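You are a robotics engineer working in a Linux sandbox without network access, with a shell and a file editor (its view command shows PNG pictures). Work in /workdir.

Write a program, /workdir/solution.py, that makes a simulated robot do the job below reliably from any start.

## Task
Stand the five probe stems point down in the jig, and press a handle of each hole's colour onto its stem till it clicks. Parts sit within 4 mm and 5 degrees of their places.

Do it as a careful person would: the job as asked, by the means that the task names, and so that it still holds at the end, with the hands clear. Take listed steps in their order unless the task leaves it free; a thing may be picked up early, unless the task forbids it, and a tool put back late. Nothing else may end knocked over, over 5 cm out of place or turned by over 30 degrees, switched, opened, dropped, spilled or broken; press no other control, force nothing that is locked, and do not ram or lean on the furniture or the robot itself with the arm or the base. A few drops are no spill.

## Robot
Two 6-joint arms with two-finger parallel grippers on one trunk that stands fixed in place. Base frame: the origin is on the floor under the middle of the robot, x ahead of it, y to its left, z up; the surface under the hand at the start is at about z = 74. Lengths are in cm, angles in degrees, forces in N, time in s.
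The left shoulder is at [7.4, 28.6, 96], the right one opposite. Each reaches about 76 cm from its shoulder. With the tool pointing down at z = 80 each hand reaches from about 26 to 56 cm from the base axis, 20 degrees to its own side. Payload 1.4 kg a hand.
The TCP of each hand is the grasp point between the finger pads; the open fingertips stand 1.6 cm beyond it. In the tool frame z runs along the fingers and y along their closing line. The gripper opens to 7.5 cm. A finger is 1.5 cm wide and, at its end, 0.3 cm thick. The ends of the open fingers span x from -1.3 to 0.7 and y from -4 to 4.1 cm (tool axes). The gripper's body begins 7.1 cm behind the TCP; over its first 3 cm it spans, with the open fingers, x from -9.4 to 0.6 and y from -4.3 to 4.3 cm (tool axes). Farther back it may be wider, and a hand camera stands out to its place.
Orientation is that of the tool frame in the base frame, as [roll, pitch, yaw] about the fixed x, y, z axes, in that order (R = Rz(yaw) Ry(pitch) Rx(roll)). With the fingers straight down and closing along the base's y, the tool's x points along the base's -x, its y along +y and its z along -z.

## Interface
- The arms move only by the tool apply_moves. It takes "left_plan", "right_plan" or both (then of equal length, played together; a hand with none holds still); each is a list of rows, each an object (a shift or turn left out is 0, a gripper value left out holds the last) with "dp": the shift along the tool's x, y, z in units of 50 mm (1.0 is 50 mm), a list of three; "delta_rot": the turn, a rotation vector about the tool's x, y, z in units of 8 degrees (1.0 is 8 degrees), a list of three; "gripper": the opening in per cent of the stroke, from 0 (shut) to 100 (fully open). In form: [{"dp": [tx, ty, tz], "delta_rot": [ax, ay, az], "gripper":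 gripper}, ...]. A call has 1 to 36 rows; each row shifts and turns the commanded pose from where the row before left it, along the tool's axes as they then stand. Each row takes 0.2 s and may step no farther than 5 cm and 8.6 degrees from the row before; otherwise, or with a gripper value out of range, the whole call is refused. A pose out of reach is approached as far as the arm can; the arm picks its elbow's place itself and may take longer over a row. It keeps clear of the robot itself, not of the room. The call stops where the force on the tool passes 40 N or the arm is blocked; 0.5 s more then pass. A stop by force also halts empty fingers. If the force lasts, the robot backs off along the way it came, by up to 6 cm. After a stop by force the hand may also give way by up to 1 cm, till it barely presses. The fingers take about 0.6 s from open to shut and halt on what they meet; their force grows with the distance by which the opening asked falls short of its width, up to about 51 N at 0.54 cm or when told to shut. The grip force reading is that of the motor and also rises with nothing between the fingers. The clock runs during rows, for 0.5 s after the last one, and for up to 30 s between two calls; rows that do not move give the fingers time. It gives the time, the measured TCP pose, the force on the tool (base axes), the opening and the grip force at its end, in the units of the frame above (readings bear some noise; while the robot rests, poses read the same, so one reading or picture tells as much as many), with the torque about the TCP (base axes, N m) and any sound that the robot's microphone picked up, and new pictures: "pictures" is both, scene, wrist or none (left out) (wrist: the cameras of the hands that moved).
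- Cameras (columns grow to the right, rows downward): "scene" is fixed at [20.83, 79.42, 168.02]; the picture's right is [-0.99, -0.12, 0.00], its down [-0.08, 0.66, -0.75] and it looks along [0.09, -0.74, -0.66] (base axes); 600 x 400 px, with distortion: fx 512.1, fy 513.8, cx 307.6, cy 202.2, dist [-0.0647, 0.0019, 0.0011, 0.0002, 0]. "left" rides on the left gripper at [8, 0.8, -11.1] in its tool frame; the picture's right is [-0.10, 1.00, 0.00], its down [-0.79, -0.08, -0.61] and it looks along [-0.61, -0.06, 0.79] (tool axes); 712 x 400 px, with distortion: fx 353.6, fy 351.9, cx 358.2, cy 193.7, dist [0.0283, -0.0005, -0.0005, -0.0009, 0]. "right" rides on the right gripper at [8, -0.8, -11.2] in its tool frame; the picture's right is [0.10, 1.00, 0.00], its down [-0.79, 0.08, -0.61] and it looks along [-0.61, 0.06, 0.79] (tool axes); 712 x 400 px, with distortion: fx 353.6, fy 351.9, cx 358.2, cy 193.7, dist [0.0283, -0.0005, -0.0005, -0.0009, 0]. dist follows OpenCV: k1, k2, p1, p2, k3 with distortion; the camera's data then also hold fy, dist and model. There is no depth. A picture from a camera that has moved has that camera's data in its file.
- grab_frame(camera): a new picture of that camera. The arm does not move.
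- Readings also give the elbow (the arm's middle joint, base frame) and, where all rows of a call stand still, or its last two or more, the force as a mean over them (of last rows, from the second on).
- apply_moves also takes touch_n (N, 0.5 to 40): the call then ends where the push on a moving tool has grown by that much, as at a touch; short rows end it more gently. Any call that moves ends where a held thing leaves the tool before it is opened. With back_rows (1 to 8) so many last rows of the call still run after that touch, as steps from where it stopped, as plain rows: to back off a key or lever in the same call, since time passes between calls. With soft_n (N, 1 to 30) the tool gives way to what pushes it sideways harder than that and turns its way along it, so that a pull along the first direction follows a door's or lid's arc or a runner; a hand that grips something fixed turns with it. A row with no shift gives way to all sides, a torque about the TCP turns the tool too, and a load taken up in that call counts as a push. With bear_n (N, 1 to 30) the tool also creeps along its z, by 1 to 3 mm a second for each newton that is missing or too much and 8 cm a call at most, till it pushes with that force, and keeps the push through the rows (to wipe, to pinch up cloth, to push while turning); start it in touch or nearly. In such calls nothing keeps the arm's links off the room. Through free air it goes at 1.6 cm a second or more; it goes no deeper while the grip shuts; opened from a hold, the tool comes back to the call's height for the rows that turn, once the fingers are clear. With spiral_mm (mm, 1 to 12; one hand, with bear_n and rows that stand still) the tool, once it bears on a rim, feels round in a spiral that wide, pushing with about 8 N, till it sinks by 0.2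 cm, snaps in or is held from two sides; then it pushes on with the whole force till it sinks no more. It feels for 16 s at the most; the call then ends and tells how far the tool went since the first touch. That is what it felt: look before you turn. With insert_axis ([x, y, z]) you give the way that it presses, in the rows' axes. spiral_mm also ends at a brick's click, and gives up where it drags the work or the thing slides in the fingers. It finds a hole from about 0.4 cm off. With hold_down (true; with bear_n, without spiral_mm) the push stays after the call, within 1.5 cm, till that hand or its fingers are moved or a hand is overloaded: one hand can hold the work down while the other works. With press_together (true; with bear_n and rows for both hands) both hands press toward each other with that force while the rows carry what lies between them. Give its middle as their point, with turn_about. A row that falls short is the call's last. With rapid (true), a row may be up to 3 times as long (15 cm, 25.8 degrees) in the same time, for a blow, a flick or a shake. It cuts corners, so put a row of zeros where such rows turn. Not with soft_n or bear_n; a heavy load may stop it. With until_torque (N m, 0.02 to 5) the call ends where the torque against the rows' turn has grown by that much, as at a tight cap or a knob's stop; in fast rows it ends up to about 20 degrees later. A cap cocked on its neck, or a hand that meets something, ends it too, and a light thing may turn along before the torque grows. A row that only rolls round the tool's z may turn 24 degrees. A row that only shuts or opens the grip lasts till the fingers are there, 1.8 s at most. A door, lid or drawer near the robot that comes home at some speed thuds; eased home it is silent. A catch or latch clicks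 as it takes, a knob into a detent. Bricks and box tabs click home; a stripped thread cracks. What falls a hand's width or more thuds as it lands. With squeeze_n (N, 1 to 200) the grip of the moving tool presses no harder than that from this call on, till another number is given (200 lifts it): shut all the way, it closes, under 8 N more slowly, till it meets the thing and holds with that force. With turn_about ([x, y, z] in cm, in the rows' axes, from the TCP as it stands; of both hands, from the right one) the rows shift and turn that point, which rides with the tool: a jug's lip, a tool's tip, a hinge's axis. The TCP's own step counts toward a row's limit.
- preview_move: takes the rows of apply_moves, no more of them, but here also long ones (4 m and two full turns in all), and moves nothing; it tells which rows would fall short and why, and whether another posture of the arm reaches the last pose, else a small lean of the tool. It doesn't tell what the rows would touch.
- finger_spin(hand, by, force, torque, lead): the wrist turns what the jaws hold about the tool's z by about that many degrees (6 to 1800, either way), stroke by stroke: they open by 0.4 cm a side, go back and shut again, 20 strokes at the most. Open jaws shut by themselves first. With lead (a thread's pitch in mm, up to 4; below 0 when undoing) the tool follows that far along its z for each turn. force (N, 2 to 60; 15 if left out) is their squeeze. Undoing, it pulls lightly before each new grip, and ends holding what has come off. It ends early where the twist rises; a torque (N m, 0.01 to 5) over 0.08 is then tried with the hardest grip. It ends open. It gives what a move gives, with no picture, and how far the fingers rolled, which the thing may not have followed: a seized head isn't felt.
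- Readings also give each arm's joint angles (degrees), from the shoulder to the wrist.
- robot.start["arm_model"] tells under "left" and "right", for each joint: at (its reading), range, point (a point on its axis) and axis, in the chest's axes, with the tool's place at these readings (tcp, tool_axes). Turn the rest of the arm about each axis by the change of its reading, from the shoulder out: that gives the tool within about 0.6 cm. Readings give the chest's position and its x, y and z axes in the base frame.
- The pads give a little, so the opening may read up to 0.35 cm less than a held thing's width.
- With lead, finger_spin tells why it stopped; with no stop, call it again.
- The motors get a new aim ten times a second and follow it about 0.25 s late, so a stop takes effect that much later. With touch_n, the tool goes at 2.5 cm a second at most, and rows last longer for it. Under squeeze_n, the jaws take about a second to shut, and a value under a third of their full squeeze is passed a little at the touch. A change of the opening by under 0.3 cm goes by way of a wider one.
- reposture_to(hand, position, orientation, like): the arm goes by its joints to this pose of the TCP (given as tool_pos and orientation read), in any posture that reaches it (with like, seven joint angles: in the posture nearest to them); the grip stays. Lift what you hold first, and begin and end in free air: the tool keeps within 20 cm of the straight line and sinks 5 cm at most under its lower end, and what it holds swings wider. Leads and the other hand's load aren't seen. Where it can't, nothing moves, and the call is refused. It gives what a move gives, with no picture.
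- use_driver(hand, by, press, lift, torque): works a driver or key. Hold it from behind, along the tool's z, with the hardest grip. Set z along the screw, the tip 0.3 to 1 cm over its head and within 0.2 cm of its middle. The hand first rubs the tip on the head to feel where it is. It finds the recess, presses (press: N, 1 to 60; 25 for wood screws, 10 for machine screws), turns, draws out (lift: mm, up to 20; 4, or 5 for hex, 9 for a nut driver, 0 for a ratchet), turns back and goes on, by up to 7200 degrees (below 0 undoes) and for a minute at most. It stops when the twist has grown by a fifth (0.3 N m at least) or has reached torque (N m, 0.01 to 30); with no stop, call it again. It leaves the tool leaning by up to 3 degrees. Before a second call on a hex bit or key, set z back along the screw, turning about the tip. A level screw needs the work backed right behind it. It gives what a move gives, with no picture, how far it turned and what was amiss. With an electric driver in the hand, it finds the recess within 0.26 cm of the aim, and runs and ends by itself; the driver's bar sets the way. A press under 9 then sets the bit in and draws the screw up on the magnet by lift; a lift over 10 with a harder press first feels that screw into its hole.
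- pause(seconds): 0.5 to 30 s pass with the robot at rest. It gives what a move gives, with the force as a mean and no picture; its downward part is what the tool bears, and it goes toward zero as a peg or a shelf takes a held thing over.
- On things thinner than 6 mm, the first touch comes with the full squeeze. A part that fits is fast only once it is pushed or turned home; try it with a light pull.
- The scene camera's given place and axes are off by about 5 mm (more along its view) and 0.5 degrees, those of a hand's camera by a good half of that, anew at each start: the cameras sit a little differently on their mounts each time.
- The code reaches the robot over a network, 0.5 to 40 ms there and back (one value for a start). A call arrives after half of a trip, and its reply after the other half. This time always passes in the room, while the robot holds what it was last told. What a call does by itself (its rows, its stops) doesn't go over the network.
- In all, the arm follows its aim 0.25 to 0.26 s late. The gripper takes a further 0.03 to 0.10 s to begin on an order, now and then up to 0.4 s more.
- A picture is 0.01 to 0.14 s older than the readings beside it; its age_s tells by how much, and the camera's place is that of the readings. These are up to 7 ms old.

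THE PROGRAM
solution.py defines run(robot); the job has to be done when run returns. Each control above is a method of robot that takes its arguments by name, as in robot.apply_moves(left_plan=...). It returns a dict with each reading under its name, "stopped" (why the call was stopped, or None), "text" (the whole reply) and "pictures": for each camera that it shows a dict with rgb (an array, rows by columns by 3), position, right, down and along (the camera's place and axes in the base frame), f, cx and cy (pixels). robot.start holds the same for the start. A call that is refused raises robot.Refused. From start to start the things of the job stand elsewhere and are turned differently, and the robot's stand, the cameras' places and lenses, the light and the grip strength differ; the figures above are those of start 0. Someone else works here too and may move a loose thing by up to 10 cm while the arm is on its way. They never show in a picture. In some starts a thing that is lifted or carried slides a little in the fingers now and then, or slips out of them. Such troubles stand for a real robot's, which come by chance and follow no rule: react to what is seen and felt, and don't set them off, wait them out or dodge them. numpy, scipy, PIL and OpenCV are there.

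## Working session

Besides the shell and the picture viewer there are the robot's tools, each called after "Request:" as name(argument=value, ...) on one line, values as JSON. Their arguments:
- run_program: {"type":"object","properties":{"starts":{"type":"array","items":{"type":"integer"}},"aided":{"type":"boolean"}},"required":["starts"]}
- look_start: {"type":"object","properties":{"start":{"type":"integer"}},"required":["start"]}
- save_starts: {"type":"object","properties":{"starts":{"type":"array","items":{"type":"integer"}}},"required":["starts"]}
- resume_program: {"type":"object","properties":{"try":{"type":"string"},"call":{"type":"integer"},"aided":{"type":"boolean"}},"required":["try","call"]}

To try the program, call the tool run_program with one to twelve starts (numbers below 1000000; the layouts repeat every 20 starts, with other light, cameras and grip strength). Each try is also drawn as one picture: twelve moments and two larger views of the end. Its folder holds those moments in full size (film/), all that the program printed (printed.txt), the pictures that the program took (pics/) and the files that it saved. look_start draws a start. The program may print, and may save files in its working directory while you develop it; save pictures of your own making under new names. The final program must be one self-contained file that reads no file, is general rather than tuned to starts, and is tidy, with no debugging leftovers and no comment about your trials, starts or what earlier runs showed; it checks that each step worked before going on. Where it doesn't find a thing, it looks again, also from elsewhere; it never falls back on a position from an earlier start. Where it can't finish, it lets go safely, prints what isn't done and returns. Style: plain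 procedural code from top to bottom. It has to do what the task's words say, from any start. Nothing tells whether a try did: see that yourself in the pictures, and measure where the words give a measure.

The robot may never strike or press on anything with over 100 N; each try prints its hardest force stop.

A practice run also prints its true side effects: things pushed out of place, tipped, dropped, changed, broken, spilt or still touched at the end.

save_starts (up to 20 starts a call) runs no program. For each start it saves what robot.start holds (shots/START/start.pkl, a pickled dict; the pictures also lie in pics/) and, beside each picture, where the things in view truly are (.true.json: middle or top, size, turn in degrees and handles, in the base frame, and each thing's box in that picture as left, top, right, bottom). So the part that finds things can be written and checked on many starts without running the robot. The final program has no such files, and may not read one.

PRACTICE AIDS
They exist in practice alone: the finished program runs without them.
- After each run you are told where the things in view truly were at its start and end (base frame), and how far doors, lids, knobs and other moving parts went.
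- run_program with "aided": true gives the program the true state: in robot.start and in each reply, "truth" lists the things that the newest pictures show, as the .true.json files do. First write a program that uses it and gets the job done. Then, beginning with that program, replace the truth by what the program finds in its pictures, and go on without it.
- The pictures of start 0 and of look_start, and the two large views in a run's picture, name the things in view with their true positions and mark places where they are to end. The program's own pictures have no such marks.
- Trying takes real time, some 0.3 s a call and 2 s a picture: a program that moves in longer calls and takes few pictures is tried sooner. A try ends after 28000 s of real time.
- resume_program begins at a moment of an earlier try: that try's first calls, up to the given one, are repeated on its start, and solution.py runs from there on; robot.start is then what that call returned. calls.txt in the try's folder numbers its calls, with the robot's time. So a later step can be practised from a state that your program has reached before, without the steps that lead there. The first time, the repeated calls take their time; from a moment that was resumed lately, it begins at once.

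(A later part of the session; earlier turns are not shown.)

Request:
run_program(starts=[350003,7104,902246,15528,64009,481570,2872,133393,76674,555517,39979,820442])

```text
start 350003: the program ran to its end; ended at 820 s after 533 calls; force stops 0; side effects: none; picture: runs/056_start350003/film.png
truly, at the start (base frame, cm): probe stem middle [30.2, -19.1, 76.6], turned 99.0 degrees; probe stem middle [33.8, -18.7, 76.6], turned 99.0 degrees; probe stem middle [37.4, -18.3, 76.6], turned 99.0 degrees; probe stem middle [40.9, -17.4, 76.6], turned 99.0 degrees; probe stem middle [44.5, -17.0, 76.6], turned 99.0 degrees; red handle middle [40.3, 3.6, 75.7], turned 91.0 degrees; yellow handle middle [33.1, 2.6, 75.7], turned 91.0 degrees; green handle middle [43.8, 4.1, 75.7], turned 91.0 degrees; blue handle middle [29.6, 2.1, 75.7], turned 91.0 degrees; black handle middle [36.7, 3.1, 75.7], turned 91.0 degrees; handle board middle [36.7, 3.1, 74.5], turned -82.0 degrees; red hose plug middle [30.2, 14.9, 74.7], turned 90.0 degrees; stem rest middle [37.4, -18.1, 75.4], turned -81.0 degrees; blue hose plug middle [38.8, 14.9, 74.7], turned 90.0 degrees; yellow hose plug middle [34.5, 18.9, 74.7], turned 90.0 degrees; green hose plug middle [43.1, 18.9, 74.7], turned 90.0 degrees
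truly, at the end (base frame, cm): probe stem middle [53.1, -19.5, 84.9], turned -161.0 degrees; probe stem middle [53.1, -14.8, 84.9], turned -165.0 degrees; probe stem middle [52.9, -9.9, 84.9], turned -161.0 degrees; probe stem middle [52.9, -5.2, 84.9], turned -170.0 degrees; probe stem middle [52.9, -0.3, 84.9], turned -165.0 degrees; red handle middle [52.9, -0.2, 95.7], turned -152.0 degrees; yellow handle middle [52.7, -5.2, 95.7], turned -179.0 degrees; green handle middle [52.7, -9.8, 95.7], turned -144.0 degrees; blue handle middle [53.3, -14.8, 95.7], turned -176.0 degrees; black handle middle [53.2, -19.3, 95.7], turned -166.0 degrees; red hose plug middle [30.2, 14.9, 74.7], turned 90.0 degrees; stem rest middle [36.4, -18.3, 75.4], turned -82.0 degrees; blue hose plug middle [38.8, 14.9, 74.7], turned 90.0 degrees; green hose plug middle [43.1, 18.9, 74.7], turned 90.0 degrees; handle board middle [37.0, 3.3, 74.5], turned -80.0 degrees
All five probes stand in the jig, and each handle has clicked.

start 7104: the program ran to its end; ended at 869 s after 531 calls; force stops 0; side effects: none; picture: runs/056_start7104/film.png
truly, at the start (base frame, cm): probe stem middle [30.8, -16.7, 76.6], turned 83.0 degrees; probe stem middle [34.4, -17.3, 76.6], turned 83.0 degrees; probe stem middle [37.9, -17.9, 76.6], turned 83.0 degrees; probe stem middle [41.6, -17.9, 76.6], turned 83.0 degrees; probe stem middle [45.1, -18.6, 76.6], turned 83.0 degrees; red handle middle [42.0, 8.7, 75.7], turned 81.0 degrees; yellow handle middle [34.8, 9.1, 75.7], turned 81.0 degrees; green handle middle [45.6, 8.5, 75.7], turned 81.0 degrees; blue handle middle [31.2, 9.3, 75.7], turned 81.0 degrees; black handle middle [38.4, 8.9, 75.7], turned 81.0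 degrees; stem rest middle [38.0, -17.7, 75.4], turned -97.0 degrees; yellow hose plug middle [34.5, 23.9, 74.7], turned 90.0 degrees; red hose plug middle [30.2, 19.9, 74.7], turned 90.0 degrees; green hose plug middle [43.1, 23.9, 74.7], turned 90.0 degrees; blue hose plug middle [38.8, 19.9, 74.7], turned 90.0 degrees; handle board middle [38.4, 8.9, 74.5], turned -93.0 degrees
truly, at the end (base frame, cm): probe stem middle [52.9, -9.8, 84.9], turned -166.0 degrees; probe stem middle [53.1, -14.7, 84.9], turned -154.0 degrees; probe stem middle [52.9, -0.2, 84.9], turned -167.0 degrees; probe stem middle [52.9, 4.5, 84.9], turned -166.0 degrees; probe stem middle [53.0, -5.2, 84.9], turned -148.0 degrees; red handle middle [52.7, 4.5, 95.7], turned -176.0 degrees; yellow handle middle [52.7, -0.3, 95.7], turned 176.0 degrees; green handle middle [52.9, -5.4, 95.7], turned -104.0 degrees; blue handle middle [52.7, -9.7, 95.7], turned 179.0 degrees; black handle middle [53.3, -14.7, 95.7], turned 165.0 degrees; red hose plug middle [30.2, 19.9, 74.7], turned 90.0 degrees; yellow hose plug middle [34.5, 23.9, 74.7], turned 90.0 degrees; blue hose plug middle [38.8, 19.9, 74.7], turned 90.0 degrees; stem rest middle [37.5, -17.7, 75.4], turned -96.0 degrees; green hose plug middle [43.1, 23.9, 74.7], turned 90.0 degrees; handle board middle [38.7, 8.2, 74.5], turned -91.0 degrees
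At the green hole: the part slipped out of the left hand.
At the red hole: the part slipped out of the right hand.
All five probes stand in the jig, and each handle has clicked.

start 902246: the program ran to its end; ended at 765 s after 484 calls; force stops 0; side effects: none; picture: runs/056_start902246/film.png
truly, at the start (base frame, cm): probe stem middle [30.0, -19.2, 76.6], turned 92.0 degrees; probe stem middle [33.6, -19.3, 76.6], turned 92.0 degrees; probe stem middle [37.2, -19.3, 76.6], turned 92.0 degrees; probe stem middle [40.8, -18.8, 76.6], turned 92.0 degrees; probe stem middle [44.4, -18.9, 76.6], turned 92.0 degrees; red handle middle [40.2, 1.1, 75.7], turned 95.0 degrees; yellow handle middle [33.1, -0.3, 75.7], turned 95.0 degrees; green handle middle [43.7, 1.8, 75.7], turned 95.0 degrees; blue handle middle [29.6, -1.0, 75.7], turned 95.0 degrees; black handle middle [36.6, 0.4, 75.7], turned 95.0 degrees; handle board middle [36.6, 0.4, 74.5], turned -79.0 degrees; stem rest middle [37.2, -19.1, 75.4], turned -88.0 degrees; red hose plug middle [30.2, 14.9, 74.7], turned 90.0 degrees; blue hose plug middle [38.8, 14.9, 74.7], turned 90.0 degrees; yellow hose plug middle [34.5, 18.9, 74.7], turned 90.0 degrees; green hose plug middle [43.1, 18.9, 74.7], turned 90.0 degrees
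truly, at the end (base frame, cm): probe stem middle [52.9, -9.9, 84.9], turned -166.0 degrees; probe stem middle [52.9, -19.6, 84.9], turned -157.0 degrees; probe stem middle [52.9, -14.8, 84.9], turned -166.0 degrees; probe stem middle [52.9, -5.1, 84.9], turned -169.0 degrees; probe stem middle [52.9, -0.3, 84.9], turned -160.0 degrees; red handle middle [52.7, -0.2, 95.7], turned -157.0 degrees; yellow handle middle [52.7, -5.0, 95.7], turned -172.0 degrees; green handle middle [52.7, -9.7, 95.7], turned -160.0 degrees; blue handle middle [52.7, -14.7, 95.7], turned 177.0 degrees; black handle middle [52.7, -19.5, 95.7], turned -157.0 degrees; stem rest middle [37.1, -19.2, 75.4], turned -88.0 degrees; blue hose plug middle [38.8, 14.9, 74.7], turned 90.0 degrees; handle board middle [36.6, 0.2, 74.5], turned -76.0 degrees
All five probes stand in the jig, and each handle has clicked.

start 15528: the program ran to its end; ended at 792 s after 480 calls; force stops 0; side effects: none; picture: runs/056_start15528/film.png
truly, at the start (base frame, cm): probe stem middle [31.3, -0.9, 76.6], turned 90.0 degrees; probe stem middle [34.9, -1.2, 76.6], turned 90.0 degrees; probe stem middle [38.5, -1.4, 76.6], turned 90.0 degrees; probe stem middle [42.1, -1.0, 76.6], turned 90.0 degrees; probe stem middle [45.7, -1.2, 76.6], turned 90.0 degrees; red handle middle [40.6, 20.1, 75.7], turned 81.0 degrees; yellow handle middle [33.5, 20.4, 75.7], turned 81.0 degrees; green handle middle [44.2, 20.0, 75.7], turned 81.0 degrees; blue handle middle [29.9, 20.5, 75.7], turned 81.0 degrees; black handle middle [37.0, 20.2, 75.7], turned 81.0 degrees; handle board middle [37.0, 20.2, 74.5], turned -92.0 degrees; red hose plug middle [30.2, 29.9, 74.7], turned 90.0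 degrees; stem rest middle [38.5, -1.2, 75.4], turned -90.0 degrees; blue hose plug middle [38.8, 29.9, 74.7], turned 90.0 degrees; yellow hose plug middle [34.5, 33.9, 74.7], turned 90.0 degrees; green hose plug middle [43.1, 33.9, 74.7], turned 90.0 degrees
truly, at the end (base frame, cm): probe stem middle [52.9, -4.5, 84.9], turned -155.0 degrees; probe stem middle [52.9, 0.1, 84.9], turned -164.0 degrees; probe stem middle [53.1, 14.5, 84.9], turned -152.0 degrees; probe stem middle [52.9, 9.7, 84.9], turned -160.0 degrees; probe stem middle [52.9, 4.9, 84.9], turned -157.0 degrees; yellow handle middle [52.7, 9.6, 95.7], turned -168.0 degrees; green handle middle [52.8, 4.7, 95.7], turned -176.0 degrees; blue handle middle [52.8, -0.1, 95.7], turned 170.0 degrees; black handle middle [52.8, -4.3, 95.7], turned 159.0 degrees; red hose plug middle [30.2, 29.9, 74.7], turned 90.0 degrees; yellow hose plug middle [34.5, 33.9, 74.7], turned 90.0 degrees; blue hose plug middle [38.8, 29.9, 74.7], turned 90.0 degrees; handle board middle [38.0, 19.7, 74.5], turned -89.0 degrees; green hose plug middle [43.1, 33.9, 74.7], turned 90.0 degrees; stem rest middle [38.1, -1.3, 75.4], turned -90.0 degrees
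All five probes stand in the jig, and each handle has clicked.

start 64009: the program ran to its end; ended at 776 s after 482 calls; force stops 0; side effects: none; picture: runs/056_start64009/film.png
truly, at the start (base frame, cm): probe stem middle [30.8, -15.2, 76.6], turned 95.0 degrees; probe stem middle [34.4, -15.1, 76.6], turned 95.0 degrees; probe stem middle [38.0, -15.0, 76.6], turned 95.0 degrees; probe stem middle [41.6, -14.3, 76.6], turned 95.0 degrees; probe stem middle [45.2, -14.2, 76.6], turned 95.0 degrees; red handle middle [42.0, 5.8, 75.7], turned 65.0 degrees; yellow handle middle [35.2, 8.2, 75.7], turned 65.0 degrees; green handle middle [45.4, 4.6, 75.7], turned 65.0 degrees; blue handle middle [31.8, 9.3, 75.7], turned 65.0 degrees; black handle middle [38.6, 7.0, 75.7], turned 65.0 degrees; stem rest middle [38.0, -14.8, 75.4], turned -85.0 degrees; handle board middle [38.6, 7.0, 74.5], turned -109.0 degrees; red hose plug middle [30.2, 19.9, 74.7], turned 90.0 degrees; blue hose plug middle [38.8, 19.9, 74.7], turned 90.0 degrees; yellow hose plug middle [34.5, 23.9, 74.7], turned 90.0 degrees; green hose plug middle [43.1, 23.9, 74.7], turned 90.0 degrees
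truly, at the end (base frame, cm): probe stem middle [52.9, -14.6, 84.9], turned -154.0 degrees; probe stem middle [53.0, -10.0, 84.9], turned -174.0 degrees; probe stem middle [53.0, -5.1, 84.9], turned -165.0 degrees; probe stem middle [53.1, -0.2, 84.9], turned -170.0 degrees; probe stem middle [53.0, 4.4, 84.9], turned -162.0 degrees; red handle middle [53.0, 4.3, 95.7], turned 173.0 degrees; yellow handle middle [53.3, -0.2, 95.7], turned 175.0 degrees; green handle middle [53.0, -5.3, 95.7], turned 154.0 degrees; blue handle middle [53.0, -10.1, 95.7], turned 174.0 degrees; black handle middle [52.7, -14.5, 95.7], turned 175.0 degrees; red hose plug middle [30.2, 19.9, 74.7], turned 90.0 degrees; yellow hose plug middle [34.5, 23.9, 74.7], turned 90.0 degrees; blue hose plug middle [38.8, 19.9, 74.7], turned 90.0 degrees; green hose plug middle [43.1, 23.9, 74.7], turned 90.0 degrees; stem rest middle [37.6, -14.9, 75.4], turned -86.0 degrees; handle board middle [39.3, 6.6, 74.5], turned -107.0 degrees
All five probes stand in the jig, and each handle has clicked.

start 481570: the program ran to its end; ended at 778 s after 477 calls; force stops 0; side effects: none; picture: runs/056_start481570/film.png
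truly, at the start (base frame, cm): probe stem middle [30.7, -25.4, 76.6], turned 96.0 degrees; probe stem middle [34.3, -25.2, 76.6], turned 96.0 degrees; probe stem middle [37.9, -25.0, 76.6], turned 96.0 degrees; probe stem middle [41.4, -24.2, 76.6], turned 96.0 degrees; probe stem middle [45.0, -24.0, 76.6], turned 96.0 degrees; red handle middle [41.1, -3.3, 75.7], turned 78.0 degrees; yellow handle middle [33.9, -2.6, 75.7], turned 78.0 degrees; green handle middle [44.7, -3.7, 75.7], turned 78.0 degrees; blue handle middle [30.4, -2.3, 75.7], turned 78.0 degrees; black handle middle [37.5, -3.0, 75.7], turned 78.0 degrees; stem rest middle [37.9, -24.8, 75.4], turned -84.0 degrees; handle board middle [37.5, -3.0, 74.5], turned -96.0 degrees; red hose plug middle [30.2, 14.9, 74.7], turned 90.0 degrees; blue hose plug middle [38.8, 14.9, 74.7], turned 90.0 degrees; yellow hose plug middle [34.5, 18.9, 74.7], turned 90.0 degrees; green hose plug middle [43.1, 18.9, 74.7], turned 90.0 degrees
truly, at the end (base frame, cm): probe stem middle [53.0, -14.9, 84.9], turned -165.0 degrees; probe stem middle [53.1, -19.7, 84.9], turned -166.0 degrees; probe stem middle [52.9, -10.1, 84.9], turned -165.0 degrees; probe stem middle [52.9, -0.5, 84.9], turned -180.0 degrees; probe stem middle [52.9, -5.3, 84.9], turned -163.0 degrees; red handle middle [52.8, -0.7, 95.7], turned -160.0 degrees; yellow handle middle [52.7, -5.5, 95.7], turned -171.0 degrees; green handle middle [52.7, -10.2, 95.7], turned -153.0 degrees; blue handle middle [53.1, -15.1, 95.7], turned -178.0 degrees; black handle middle [53.2, -19.8, 95.7], turned -159.0 degrees; stem rest middle [37.2, -24.9, 75.4], turned -84.0 degrees; yellow hose plug middle [34.5, 18.9, 74.7], turned 90.0 degrees;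 red hose plug middle [30.2, 14.9, 74.7], turned 90.0 degrees; blue hose plug middle [38.8, 14.9, 74.7], turned 90.0 degrees; green hose plug middle [43.1, 18.9, 74.7], turned 90.0 degrees; handle board middle [37.1, -3.1, 74.5], turned -94.0 degrees
All five probes stand in the jig, and each handle has clicked.

start 2872: the program ran to its end; ended at 772 s after 484 calls; force stops 0; side effects: none; picture: runs/056_start2872/film.png
truly, at the start (base frame, cm): probe stem middle [25.1, -14.8, 76.6], turned 102.0 degrees; probe stem middle [28.7, -14.3, 76.6], turned 102.0 degrees; probe stem middle [32.3, -13.7, 76.6], turned 102.0 degrees; probe stem middle [35.7, -12.6, 76.6], turned 102.0 degrees; probe stem middle [39.3, -12.1, 76.6], turned 102.0 degrees; red handle middle [35.8, 6.3, 75.7], turned 63.0 degrees; yellow handle middle [29.0, 8.9, 75.7], turned 63.0 degrees; green handle middle [39.1, 5.1, 75.7], turned 63.0 degrees; blue handle middle [25.7, 10.1, 75.7], turned 63.0 degrees; black handle middle [32.4, 7.6, 75.7], turned 63.0 degrees; handle board middle [32.4, 7.6, 74.5], turned -111.0 degrees; stem rest middle [32.2, -13.5, 75.4], turned -78.0 degrees; red hose plug middle [25.2, 19.9, 74.7], turned 90.0 degrees; blue hose plug middle [33.8, 19.9, 74.7], turned 90.0 degrees; yellow hose plug middle [29.5, 23.9, 74.7], turned 90.0 degrees; green hose plug middle [38.1, 23.9, 74.7], turned 90.0 degrees
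truly, at the end (base frame, cm): probe stem middle [47.9, -5.1, 84.9], turned -169.0 degrees; probe stem middle [48.1, -14.5, 84.9], turned -160.0 degrees; probe stem middle [47.9, -9.9, 84.9], turned -166.0 degrees; probe stem middle [48.0, -0.1, 84.9], turned -166.0 degrees; probe stem middle [48.1, 4.5, 84.9], turned -165.0 degrees; red handle middle [48.2, 4.3, 95.7], turned 160.0 degrees; yellow handle middle [48.0, 0.0, 95.7], turned -180.0 degrees; green handle middle [47.8, -5.3, 95.7], turned 152.0 degrees; blue handle middle [47.7, -10.1, 95.7], turned -178.0 degrees; black handle middle [48.2, -14.4, 95.7], turned 155.0 degrees; green hose plug middle [38.1, 23.9, 74.7], turned 90.0 degrees; stem rest middle [32.0, -13.6, 75.4], turned -78.0 degrees; handle board middle [32.3, 6.9, 74.5], turned -107.0 degrees
All five probes stand in the jig, and each handle has clicked.

start 133393: the program ran to its end; ended at 750 s after 483 calls; force stops 0; side effects: none; picture: runs/056_start133393/film.png
truly, at the start (base frame, cm): probe stem middle [31.1, -11.6, 76.6], turned 86.0 degrees; probe stem middle [34.6, -12.1, 76.6], turned 86.0 degrees; probe stem middle [38.2, -12.6, 76.6], turned 86.0 degrees; probe stem middle [41.8, -12.5, 76.6], turned 86.0 degrees; probe stem middle [45.4, -12.9, 76.6], turned 86.0 degrees; red handle middle [40.7, 10.7, 75.7], turned 70.0 degrees; yellow handle middle [33.7, 12.4, 75.7], turned 70.0 degrees; green handle middle [44.2, 9.9, 75.7], turned 70.0 degrees; blue handle middle [30.2, 13.3, 75.7], turned 70.0 degrees; black handle middle [37.2, 11.6, 75.7], turned 70.0 degrees; stem rest middle [38.2, -12.4, 75.4], turned -94.0 degrees; handle board middle [37.2, 11.6, 74.5], turned -104.0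 degrees; red hose plug middle [30.2, 24.9, 74.7], turned 90.0 degrees; blue hose plug middle [38.8, 24.9, 74.7], turned 90.0 degrees; yellow hose plug middle [34.5, 28.9, 74.7], turned 90.0 degrees; green hose plug middle [43.1, 28.9, 74.7], turned 90.0 degrees
truly, at the end (base frame, cm): probe stem middle [52.9, -4.8, 84.9], turned -164.0 degrees; probe stem middle [52.9, -9.6, 84.9], turned -160.0 degrees; probe stem middle [53.0, 4.9, 84.9], turned -165.0 degrees; probe stem middle [52.9, 9.5, 84.9], turned -160.0 degrees; probe stem middle [53.0, -0.1, 84.9], turned -151.0 degrees; red handle middle [52.7, 9.4, 95.7], turned 163.0 degrees; yellow handle middle [53.1, 5.1, 95.7], turned 176.0 degrees; green handle middle [52.9, -0.3, 95.7], turned 162.0 degrees; blue handle middle [52.7, -4.7, 95.7], turned -179.0 degrees; black handle middle [52.7, -9.6, 95.7], turned 160.0 degrees; red hose plug middle [30.2, 24.9, 74.7], turned 90.0 degrees; yellow hose plug middle [34.5, 28.9, 74.7], turned 90.0 degrees; blue hose plug middle [38.8, 24.9, 74.7], turned 90.0 degrees; green hose plug middle [43.1, 28.9, 74.7], turned 90.0 degrees; stem rest middle [37.7, -12.4, 75.4], turned -95.0 degrees; handle board middle [37.5, 11.1, 74.5], turned -101.0 degrees
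All five probes stand in the jig, and each handle has clicked.

start 76674: the program ran to its end; ended at 783 s after 488 calls; force stops 0; side effects: none; picture: runs/056_start76674/film.png
truly, at the start (base frame, cm): probe stem middle [27.3, -20.6, 76.6], turned 119.0 degrees; probe stem middle [30.6, -19.0, 76.6], turned 119.0 degrees; probe stem middle [33.8, -17.4, 76.6], turned 119.0 degrees; probe stem middle [36.7, -15.3, 76.6], turned 119.0 degrees; probe stem middle [40.0, -13.7, 76.6], turned 119.0 degrees; red handle middle [35.4, 10.1, 75.7], turned 85.0 degrees; yellow handle middle [28.2, 9.9, 75.7], turned 85.0 degrees; green handle middle [39.0, 10.1, 75.7], turned 85.0 degrees; blue handle middle [24.6, 9.8, 75.7], turned 85.0 degrees; black handle middle [31.8, 10.0, 75.7], turned 85.0 degrees; stem rest middle [33.7, -17.2, 75.4], turned -61.0 degrees; handle board middle [31.8, 10.0, 74.5], turned -89.0 degrees; red hose plug middle [25.2, 24.9, 74.7], turned 90.0 degrees; blue hose plug middle [33.8, 24.9, 74.7], turned 90.0 degrees; yellow hose plug middle [29.5, 28.9, 74.7], turned 90.0 degrees; green hose plug middle [38.1, 28.9, 74.7], turned 90.0 degrees
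truly, at the end (base frame, cm): probe stem middle [48.1, -0.1, 84.9], turned -170.0 degrees; probe stem middle [48.0, -9.7, 84.9], turned -159.0 degrees; probe stem middle [47.9, 9.5, 84.9], turned -165.0 degrees; probe stem middle [47.9, 4.8, 84.9], turned -167.0 degrees; probe stem middle [47.9, -4.9, 84.9], turned -165.0 degrees; red handle middle [47.8, 9.3, 95.7], turned 153.0 degrees; yellow handle middle [47.7, 4.7, 95.7], turned -179.0 degrees; green handle middle [48.1, -0.2, 95.7], turned -141.0 degrees; blue handle middle [47.8, -5.1, 95.7], turned -174.0 degrees; black handle middle [48.1, -9.9, 95.7], turned -158.0 degrees; red hose plug middle [25.2, 24.9, 74.7], turned 90.0 degrees; yellow hose plug middle [29.5, 28.9, 74.7], turned 90.0 degrees; blue hose plug middle [33.8, 24.9, 74.7], turned 90.0 degrees; green hose plug middle [38.1, 28.9, 74.7], turned 90.0 degrees; stem rest middle [33.6, -17.3, 75.4], turned -61.0 degrees; handle board middle [32.2, 9.0, 74.5], turned -88.0 degrees
All five probes stand in the jig, and each handle has clicked.

start 555517: the program ran to its end; ended at 775 s after 480 calls; force stops 0; side effects: none; picture: runs/056_start555517/film.png
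truly, at the start (base frame, cm): probe stem middle [33.3, -33.1, 76.6], turned 112.0 degrees; probe stem middle [36.7, -31.9, 76.6], turned 112.0 degrees; probe stem middle [40.1, -30.8, 76.6], turned 112.0 degrees; probe stem middle [43.3, -29.1, 76.6], turned 112.0 degrees; probe stem middle [46.7, -27.9, 76.6], turned 112.0 degrees; red handle middle [42.2, -1.7, 75.7], turned 80.0 degrees; yellow handle middle [35.0, -1.2, 75.7], turned 80.0 degrees; green handle middle [45.8, -1.9, 75.7], turned 80.0 degrees; blue handle middle [31.4, -1.0, 75.7], turned 80.0 degrees; black handle middle [38.6, -1.5, 75.7], turned 80.0 degrees; stem rest middle [40.0, -30.6, 75.4], turned -68.0 degrees; yellow hose plug middle [34.5, 14.0, 74.7], turned 90.0 degrees; green hose plug middle [43.1, 14.0, 74.7], turned 90.0 degrees; red hose plug middle [30.2, 10.0, 74.7], turned 90.0 degrees; blue hose plug middle [38.8, 10.0, 74.7], turned 90.0 degrees; handle board middle [38.6, -1.5, 74.5], turned -94.0 degrees
truly, at the end (base frame, cm): probe stem middle [52.9, -19.8, 84.9], turned -170.0 degrees; probe stem middle [52.8, -24.6, 84.9], turned -150.0 degrees; probe stem middle [53.1, -5.4, 84.9], turned -168.0 degrees; probe stem middle [53.0, -15.1, 84.9], turned -172.0 degrees; probe stem middle [52.9, -10.3, 84.9], turned -165.0 degrees; red handle middle [53.2, -5.3, 95.7], turned -149.0 degrees; yellow handle middle [52.7, -10.4, 95.7], turned -169.0 degrees; green handle middle [52.9, -15.3, 95.7], turned -161.0 degrees; blue handle middle [52.7, -19.8, 95.7], turned -178.0 degrees; black handle middle [52.6, -24.6, 95.7], turned -154.0 degrees; stem rest middle [39.8, -30.7, 75.4], turned -68.0 degrees; yellow hose plug middle [34.5, 14.0, 74.7], turned 90.0 degrees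; red hose plug middle [30.2, 10.0, 74.7], turned 90.0 degrees; blue hose plug middle [38.8, 10.0, 74.7], turned 90.0 degrees; green hose plug middle [43.1, 14.0, 74.7], turned 90.0 degrees; handle board middle [38.4, -1.5, 74.5], turned -90.0 degrees
All five probes stand in the jig, and each handle has clicked.

start 39979: the program ran to its end; ended at 761 s after 478 calls; force stops 0; side effects: none; picture: runs/056_start39979/film.png
truly, at the start (base frame, cm): probe stem middle [32.3, -31.4, 76.6], turned 104.0 degrees; probe stem middle [35.8, -30.8, 76.6], turned 104.0 degrees; probe stem middle [39.4, -30.1, 76.6], turned 104.0 degrees; probe stem middle [42.8, -28.9, 76.6], turned 104.0 degrees; probe stem middle [46.3, -28.2, 76.6], turned 104.0 degrees; red handle middle [41.0, -3.9, 75.7], turned 90.0 degrees; yellow handle middle [33.8, -4.7, 75.7], turned 90.0 degrees; green handle middle [44.6, -3.5, 75.7], turned 90.0 degrees; blue handle middle [30.3, -5.1, 75.7], turned 90.0 degrees; black handle middle [37.4, -4.3, 75.7], turned 90.0 degrees; stem rest middle [39.3, -29.9, 75.4], turned -76.0 degrees; yellow hose plug middle [34.5, 14.0, 74.7], turned 90.0 degrees; green hose plug middle [43.1, 14.0, 74.7], turned 90.0 degrees; red hose plug middle [30.2, 10.0, 74.7], turned 90.0 degrees; blue hose plug middle [38.8, 10.0, 74.7], turned 90.0 degrees; handle board middle [37.4, -4.3, 74.5], turned -83.0 degrees
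truly, at the end (base frame, cm): probe stem middle [52.9, -19.9, 84.9], turned -172.0 degrees; probe stem middle [53.0, -24.7, 84.9], turned -150.0 degrees; probe stem middle [52.9, -15.1, 84.9], turned -173.0 degrees; probe stem middle [53.0, -10.3, 84.9], turned -178.0 degrees; probe stem middle [52.9, -5.5, 84.9], turned -164.0 degrees; red handle middle [52.8, -5.7, 95.7], turned -152.0 degrees; yellow handle middle [52.9, -10.6, 95.7], turned -178.0 degrees; green handle middle [52.8, -15.2, 95.7], turned -164.0 degrees; blue handle middle [52.7, -19.9, 95.7], turned -176.0 degrees; black handle middle [52.9, -24.9, 95.7], turned -161.0 degrees; stem rest middle [38.0, -30.2, 75.4], turned -77.0 degrees; yellow hose plug middle [34.5, 14.0, 74.7], turned 90.0 degrees; red hose plug middle [30.2, 10.0, 74.7], turned 90.0 degrees; blue hose plug middle [38.8, 10.0, 74.7], turned 90.0 degrees; green hose plug middle [43.1, 14.0, 74.7], turned 90.0 degrees; handle board middle [36.7, -4.5, 74.5], turned -79.0 degrees
All five probes stand in the jig, and each handle has clicked.

start 820442: the program ran to its end; ended at 788 s after 508 calls; force stops 0; side effects: none; picture: runs/056_start820442/film.png
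truly, at the start (base frame, cm): probe stem middle [28.9, -20.0, 76.6], turned 92.0 degrees; probe stem middle [32.5, -20.1, 76.6], turned 92.0 degrees; probe stem middle [36.1, -20.2, 76.6], turned 92.0 degrees; probe stem middle [39.7, -19.7, 76.6], turned 92.0 degrees; probe stem middle [43.3, -19.8, 76.6], turned 92.0 degrees; red handle middle [40.9, -2.1, 75.7], turned 80.0 degrees; yellow handle middle [33.7, -1.6, 75.7], turned 80.0 degrees; green handle middle [44.5, -2.4, 75.7], turned 80.0 degrees; blue handle middle [30.1, -1.4, 75.7], turned 80.0 degrees; black handle middle [37.3, -1.9, 75.7], turned 80.0 degrees; stem rest middle [36.1, -20.0, 75.4], turned -88.0 degrees; handle board middle [37.3, -1.9, 74.5], turned -94.0 degrees; red hose plug middle [30.2, 19.9, 74.7], turned 90.0 degrees; blue hose plug middle [38.8, 19.9, 74.7], turned 90.0 degrees; yellow hose plug middle [34.5, 23.9, 74.7], turned 90.0 degrees; green hose plug middle [43.1, 23.9, 74.7], turned 90.0 degrees
truly, at the end (base frame, cm): probe stem middle [53.1, 4.4, 84.9], turned -171.0 degrees; probe stem middle [53.1, -14.5, 84.9], turned -156.0 degrees; probe stem middle [52.9, -9.8, 84.9], turned -166.0 degrees; probe stem middle [52.9, -5.1, 84.9], turned -173.0 degrees; probe stem middle [52.9, -0.2, 84.9], turned -158.0 degrees; red handle middle [53.2, 4.3, 95.7], turned -154.0 degrees; yellow handle middle [52.7, -0.1, 95.7], turned -179.0 degrees; green handle middle [52.7, -5.2, 95.7], turned -154.0 degrees; blue handle middle [52.7, -9.8, 95.7], turned -174.0 degrees; black handle middle [53.3, -14.4, 95.7], turned -165.0 degrees; stem rest middle [35.7, -20.1, 75.4], turned -89.0 degrees; blue hose plug middle [38.8, 19.9, 74.7], turned 90.0 degrees; handle board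 middle [37.6, -2.0, 74.5], turned -92.0 degrees
All five probes stand in the jig, and each handle has clicked.
```

```bash
cd /workdir && md5sum solution.py final_v6.py && ls runs/ | grep '^056' && ls runs/056_start15528 && tail -n 30 runs/056_start15528/printed.txt && wc -l solution.py
```

```text
418e1675b4d692439058afe8bfee3c7e  solution.py
418e1675b4d692439058afe8bfee3c7e  final_v6.py
056_start133393
056_start15528
056_start2872
056_start350003
056_start39979
056_start481570
056_start555517
056_start64009
056_start7104
056_start76674
056_start820442
056_start902246
calls.txt
film
film.png
pics
printed.txt
solution.py
All five probes stand in the jig, and each handle has clicked.
1468 solution.py
```

View /workdir/runs/056_start15528/film.png

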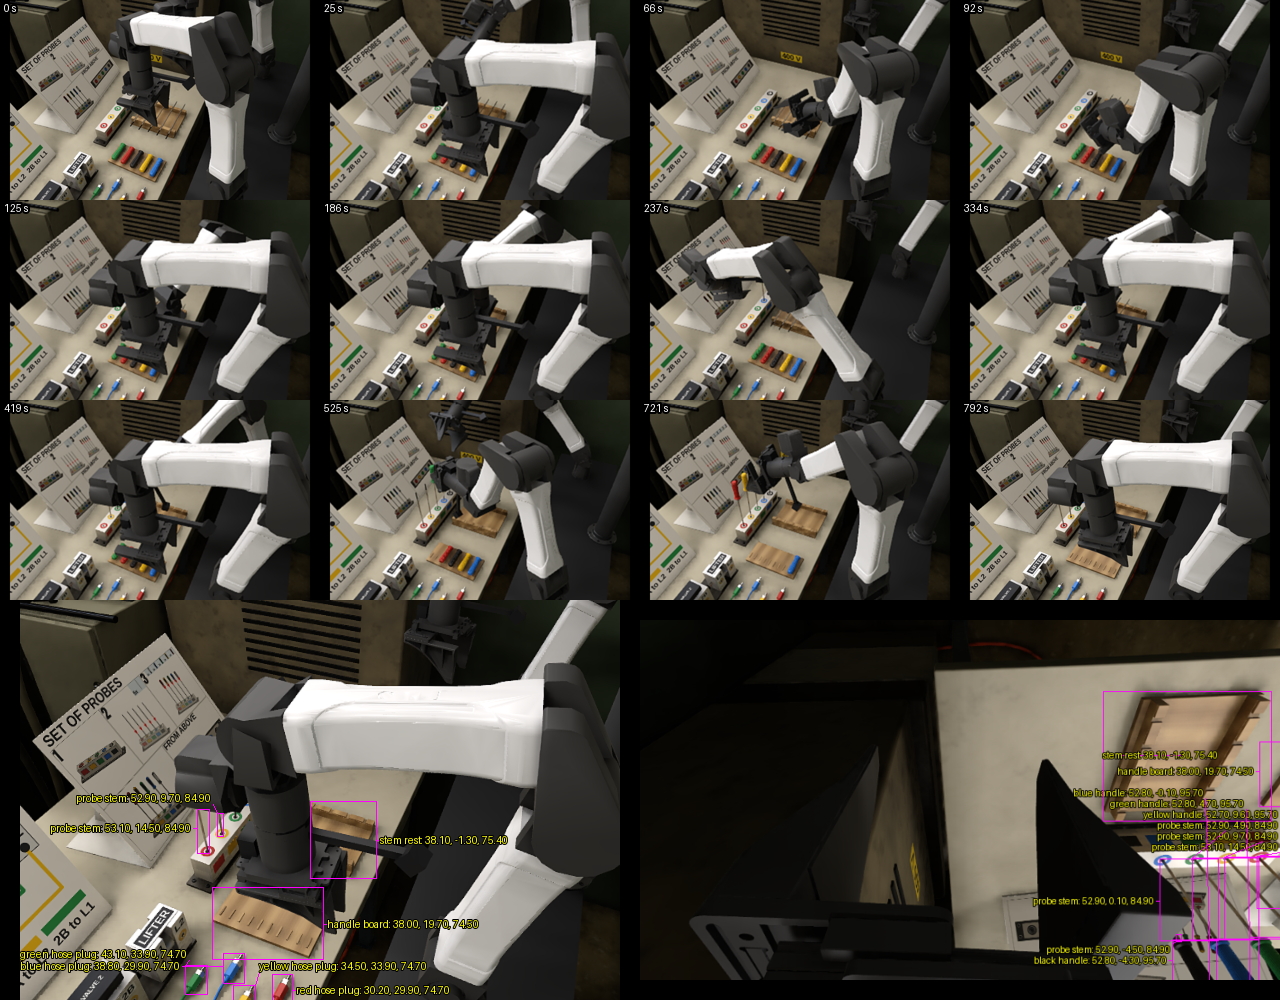

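```bash
cd /workdir && ls runs/056_start15528/pics | grep png | tail -n 12 && ls runs/056_start15528/film && tail -n 22 runs/056_start15528/calls.txt | cut -c1-200; for s in 350003 7104 820442; do echo "== $s"; cat runs/056_start$s/printed.txt; done
```

```text
480_right.png
485_left.png
488_left.png
490_left.png
493_left.png
499_left.png
503_right.png
508_right.png
512_right.png
513_right.png
514_left.png
527_right.png
00_0s.png
01_25s.png
02_66s.png
03_92s.png
04_125s.png
05_186s.png
06_237s.png
07_334s.png
08_419s.png
09_525s.png
10_721s.png
11_792s.png
459 762.5 s grab_frame
460 764.1 s apply_moves
461 765.3 s apply_moves
462 766.6 s apply_moves
463 766.6 s grab_frame
464 767.0 s grab_frame
465 767.2 s grab_frame
466 769.1 s apply_moves
467 770.3 s apply_moves
468 771.4 s apply_moves
469 772.6 s apply_moves
470 773.7 s apply_moves
471 774.9 s apply_moves
472 776.0 s apply_moves
473 777.2 s apply_moves
474 778.3 s apply_moves
475 779.9 s apply_moves
476 781.2 s apply_moves
477 783.2 s apply_moves
478 783.2 s grab_frame
479 787.9 s apply_moves
480 792.5 s apply_moves
== 350003
All five probes stand in the jig, and each handle has clicked.
== 7104
At the green hole: the part slipped out of the left hand.
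At the red hole: the part slipped out of the right hand.
All five probes stand in the jig, and each handle has clicked.
== 820442
All five probes stand in the jig, and each handle has clicked.
```

View /workdir/runs/056_start7104/film.png

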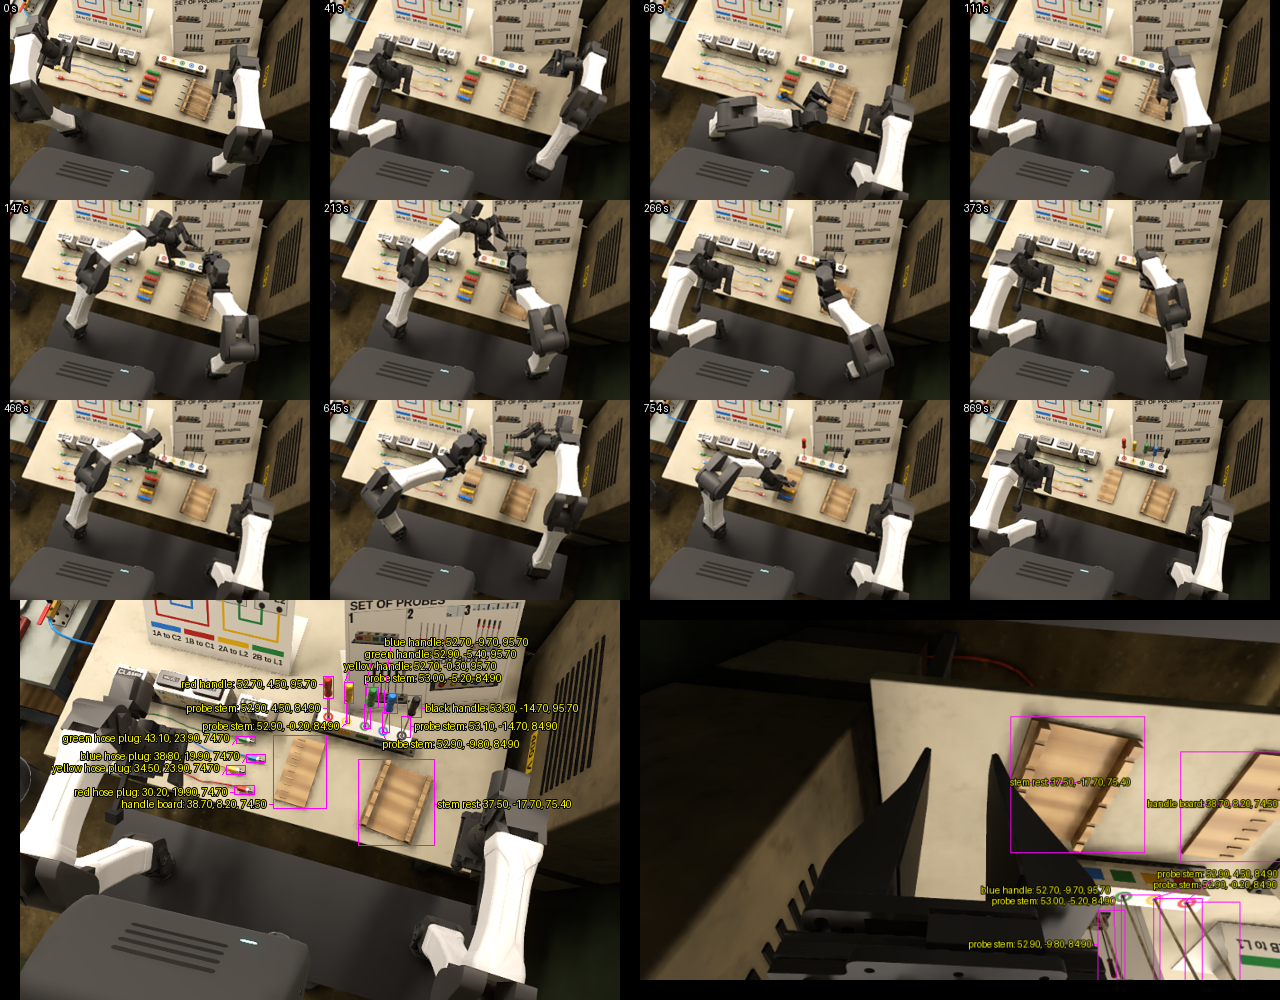

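View /workdir/runs/056_start350003/film.png

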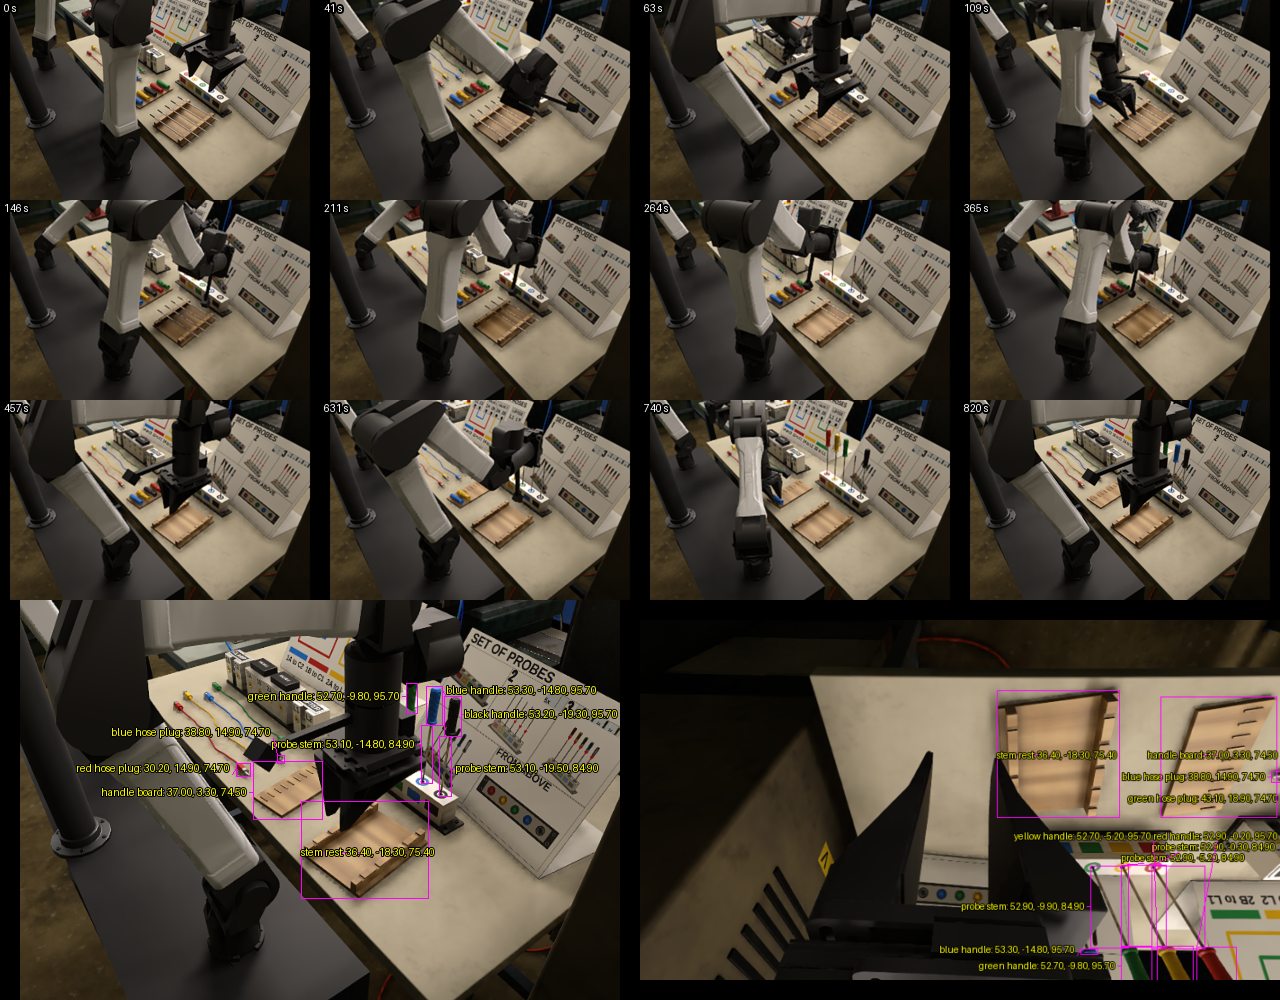

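View /workdir/runs/056_start820442/film.png

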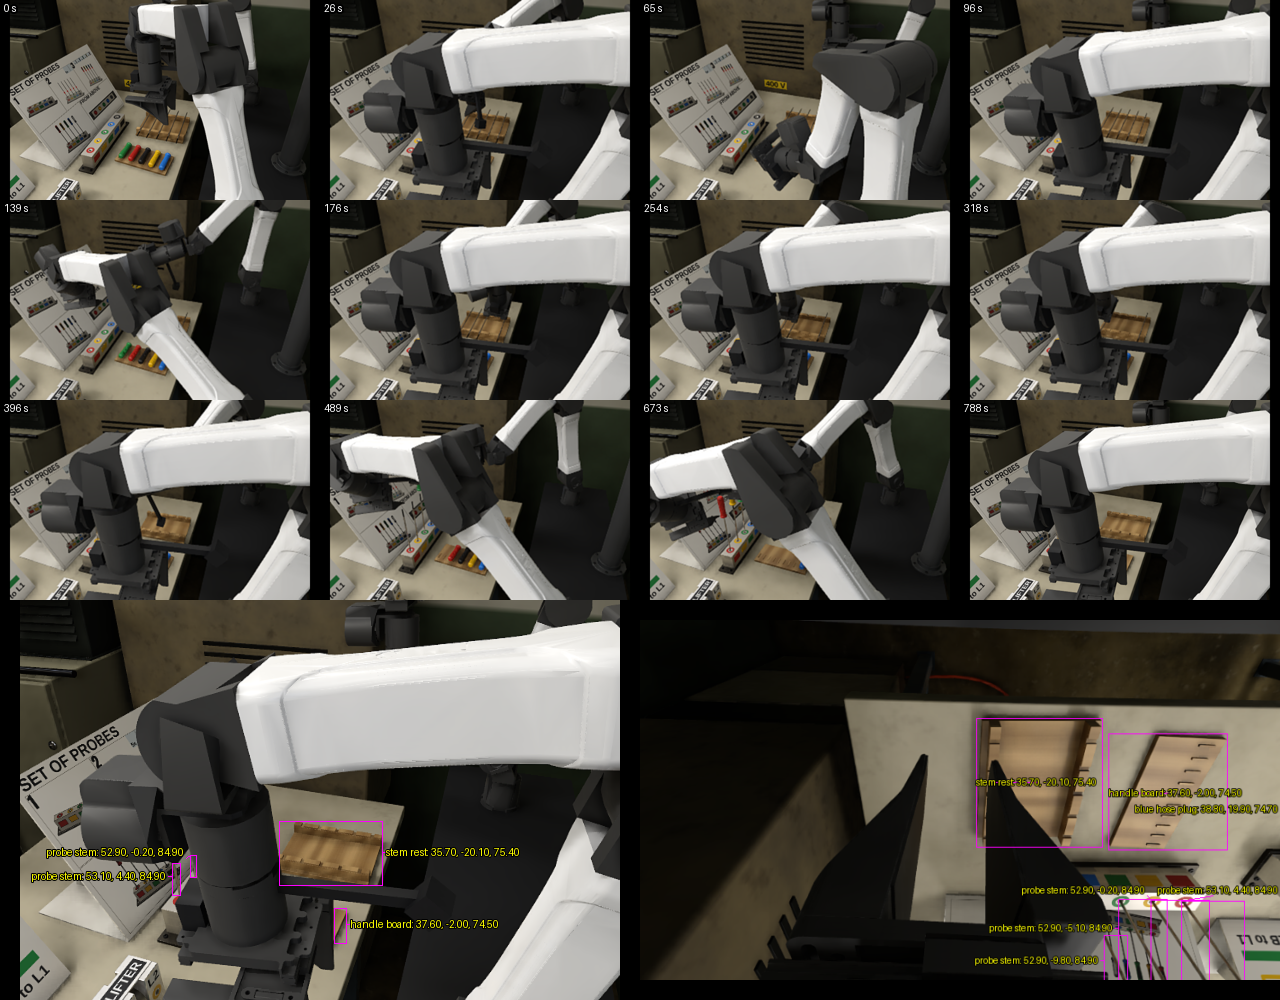

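```bash
cd /workdir && mkdir -p v && python3 - <<'E'
import glob,os
from PIL import Image, ImageDraw
rows=[]
for s in (15528,820442):
    f=sorted(glob.glob(f'runs/056_start{s}/pics/*.png'))
    rows.append([(s,x) for x in f[-4:]])
W,H=712,400
im=Image.new('RGB',(2*W,4*H))
k=0
for r in rows:
    for s,x in r:
        p=Image.open(x).convert('RGB'); d=ImageDraw.Draw(p); d.text((5,5),f'{s} {os.path.basename(x)}',fill=(255,255,0))
        im.paste(p,((k%2)*W,(k//2)*H)); k+=1
im.save('v/end_check.png')
E
```

```text
(no output)
```

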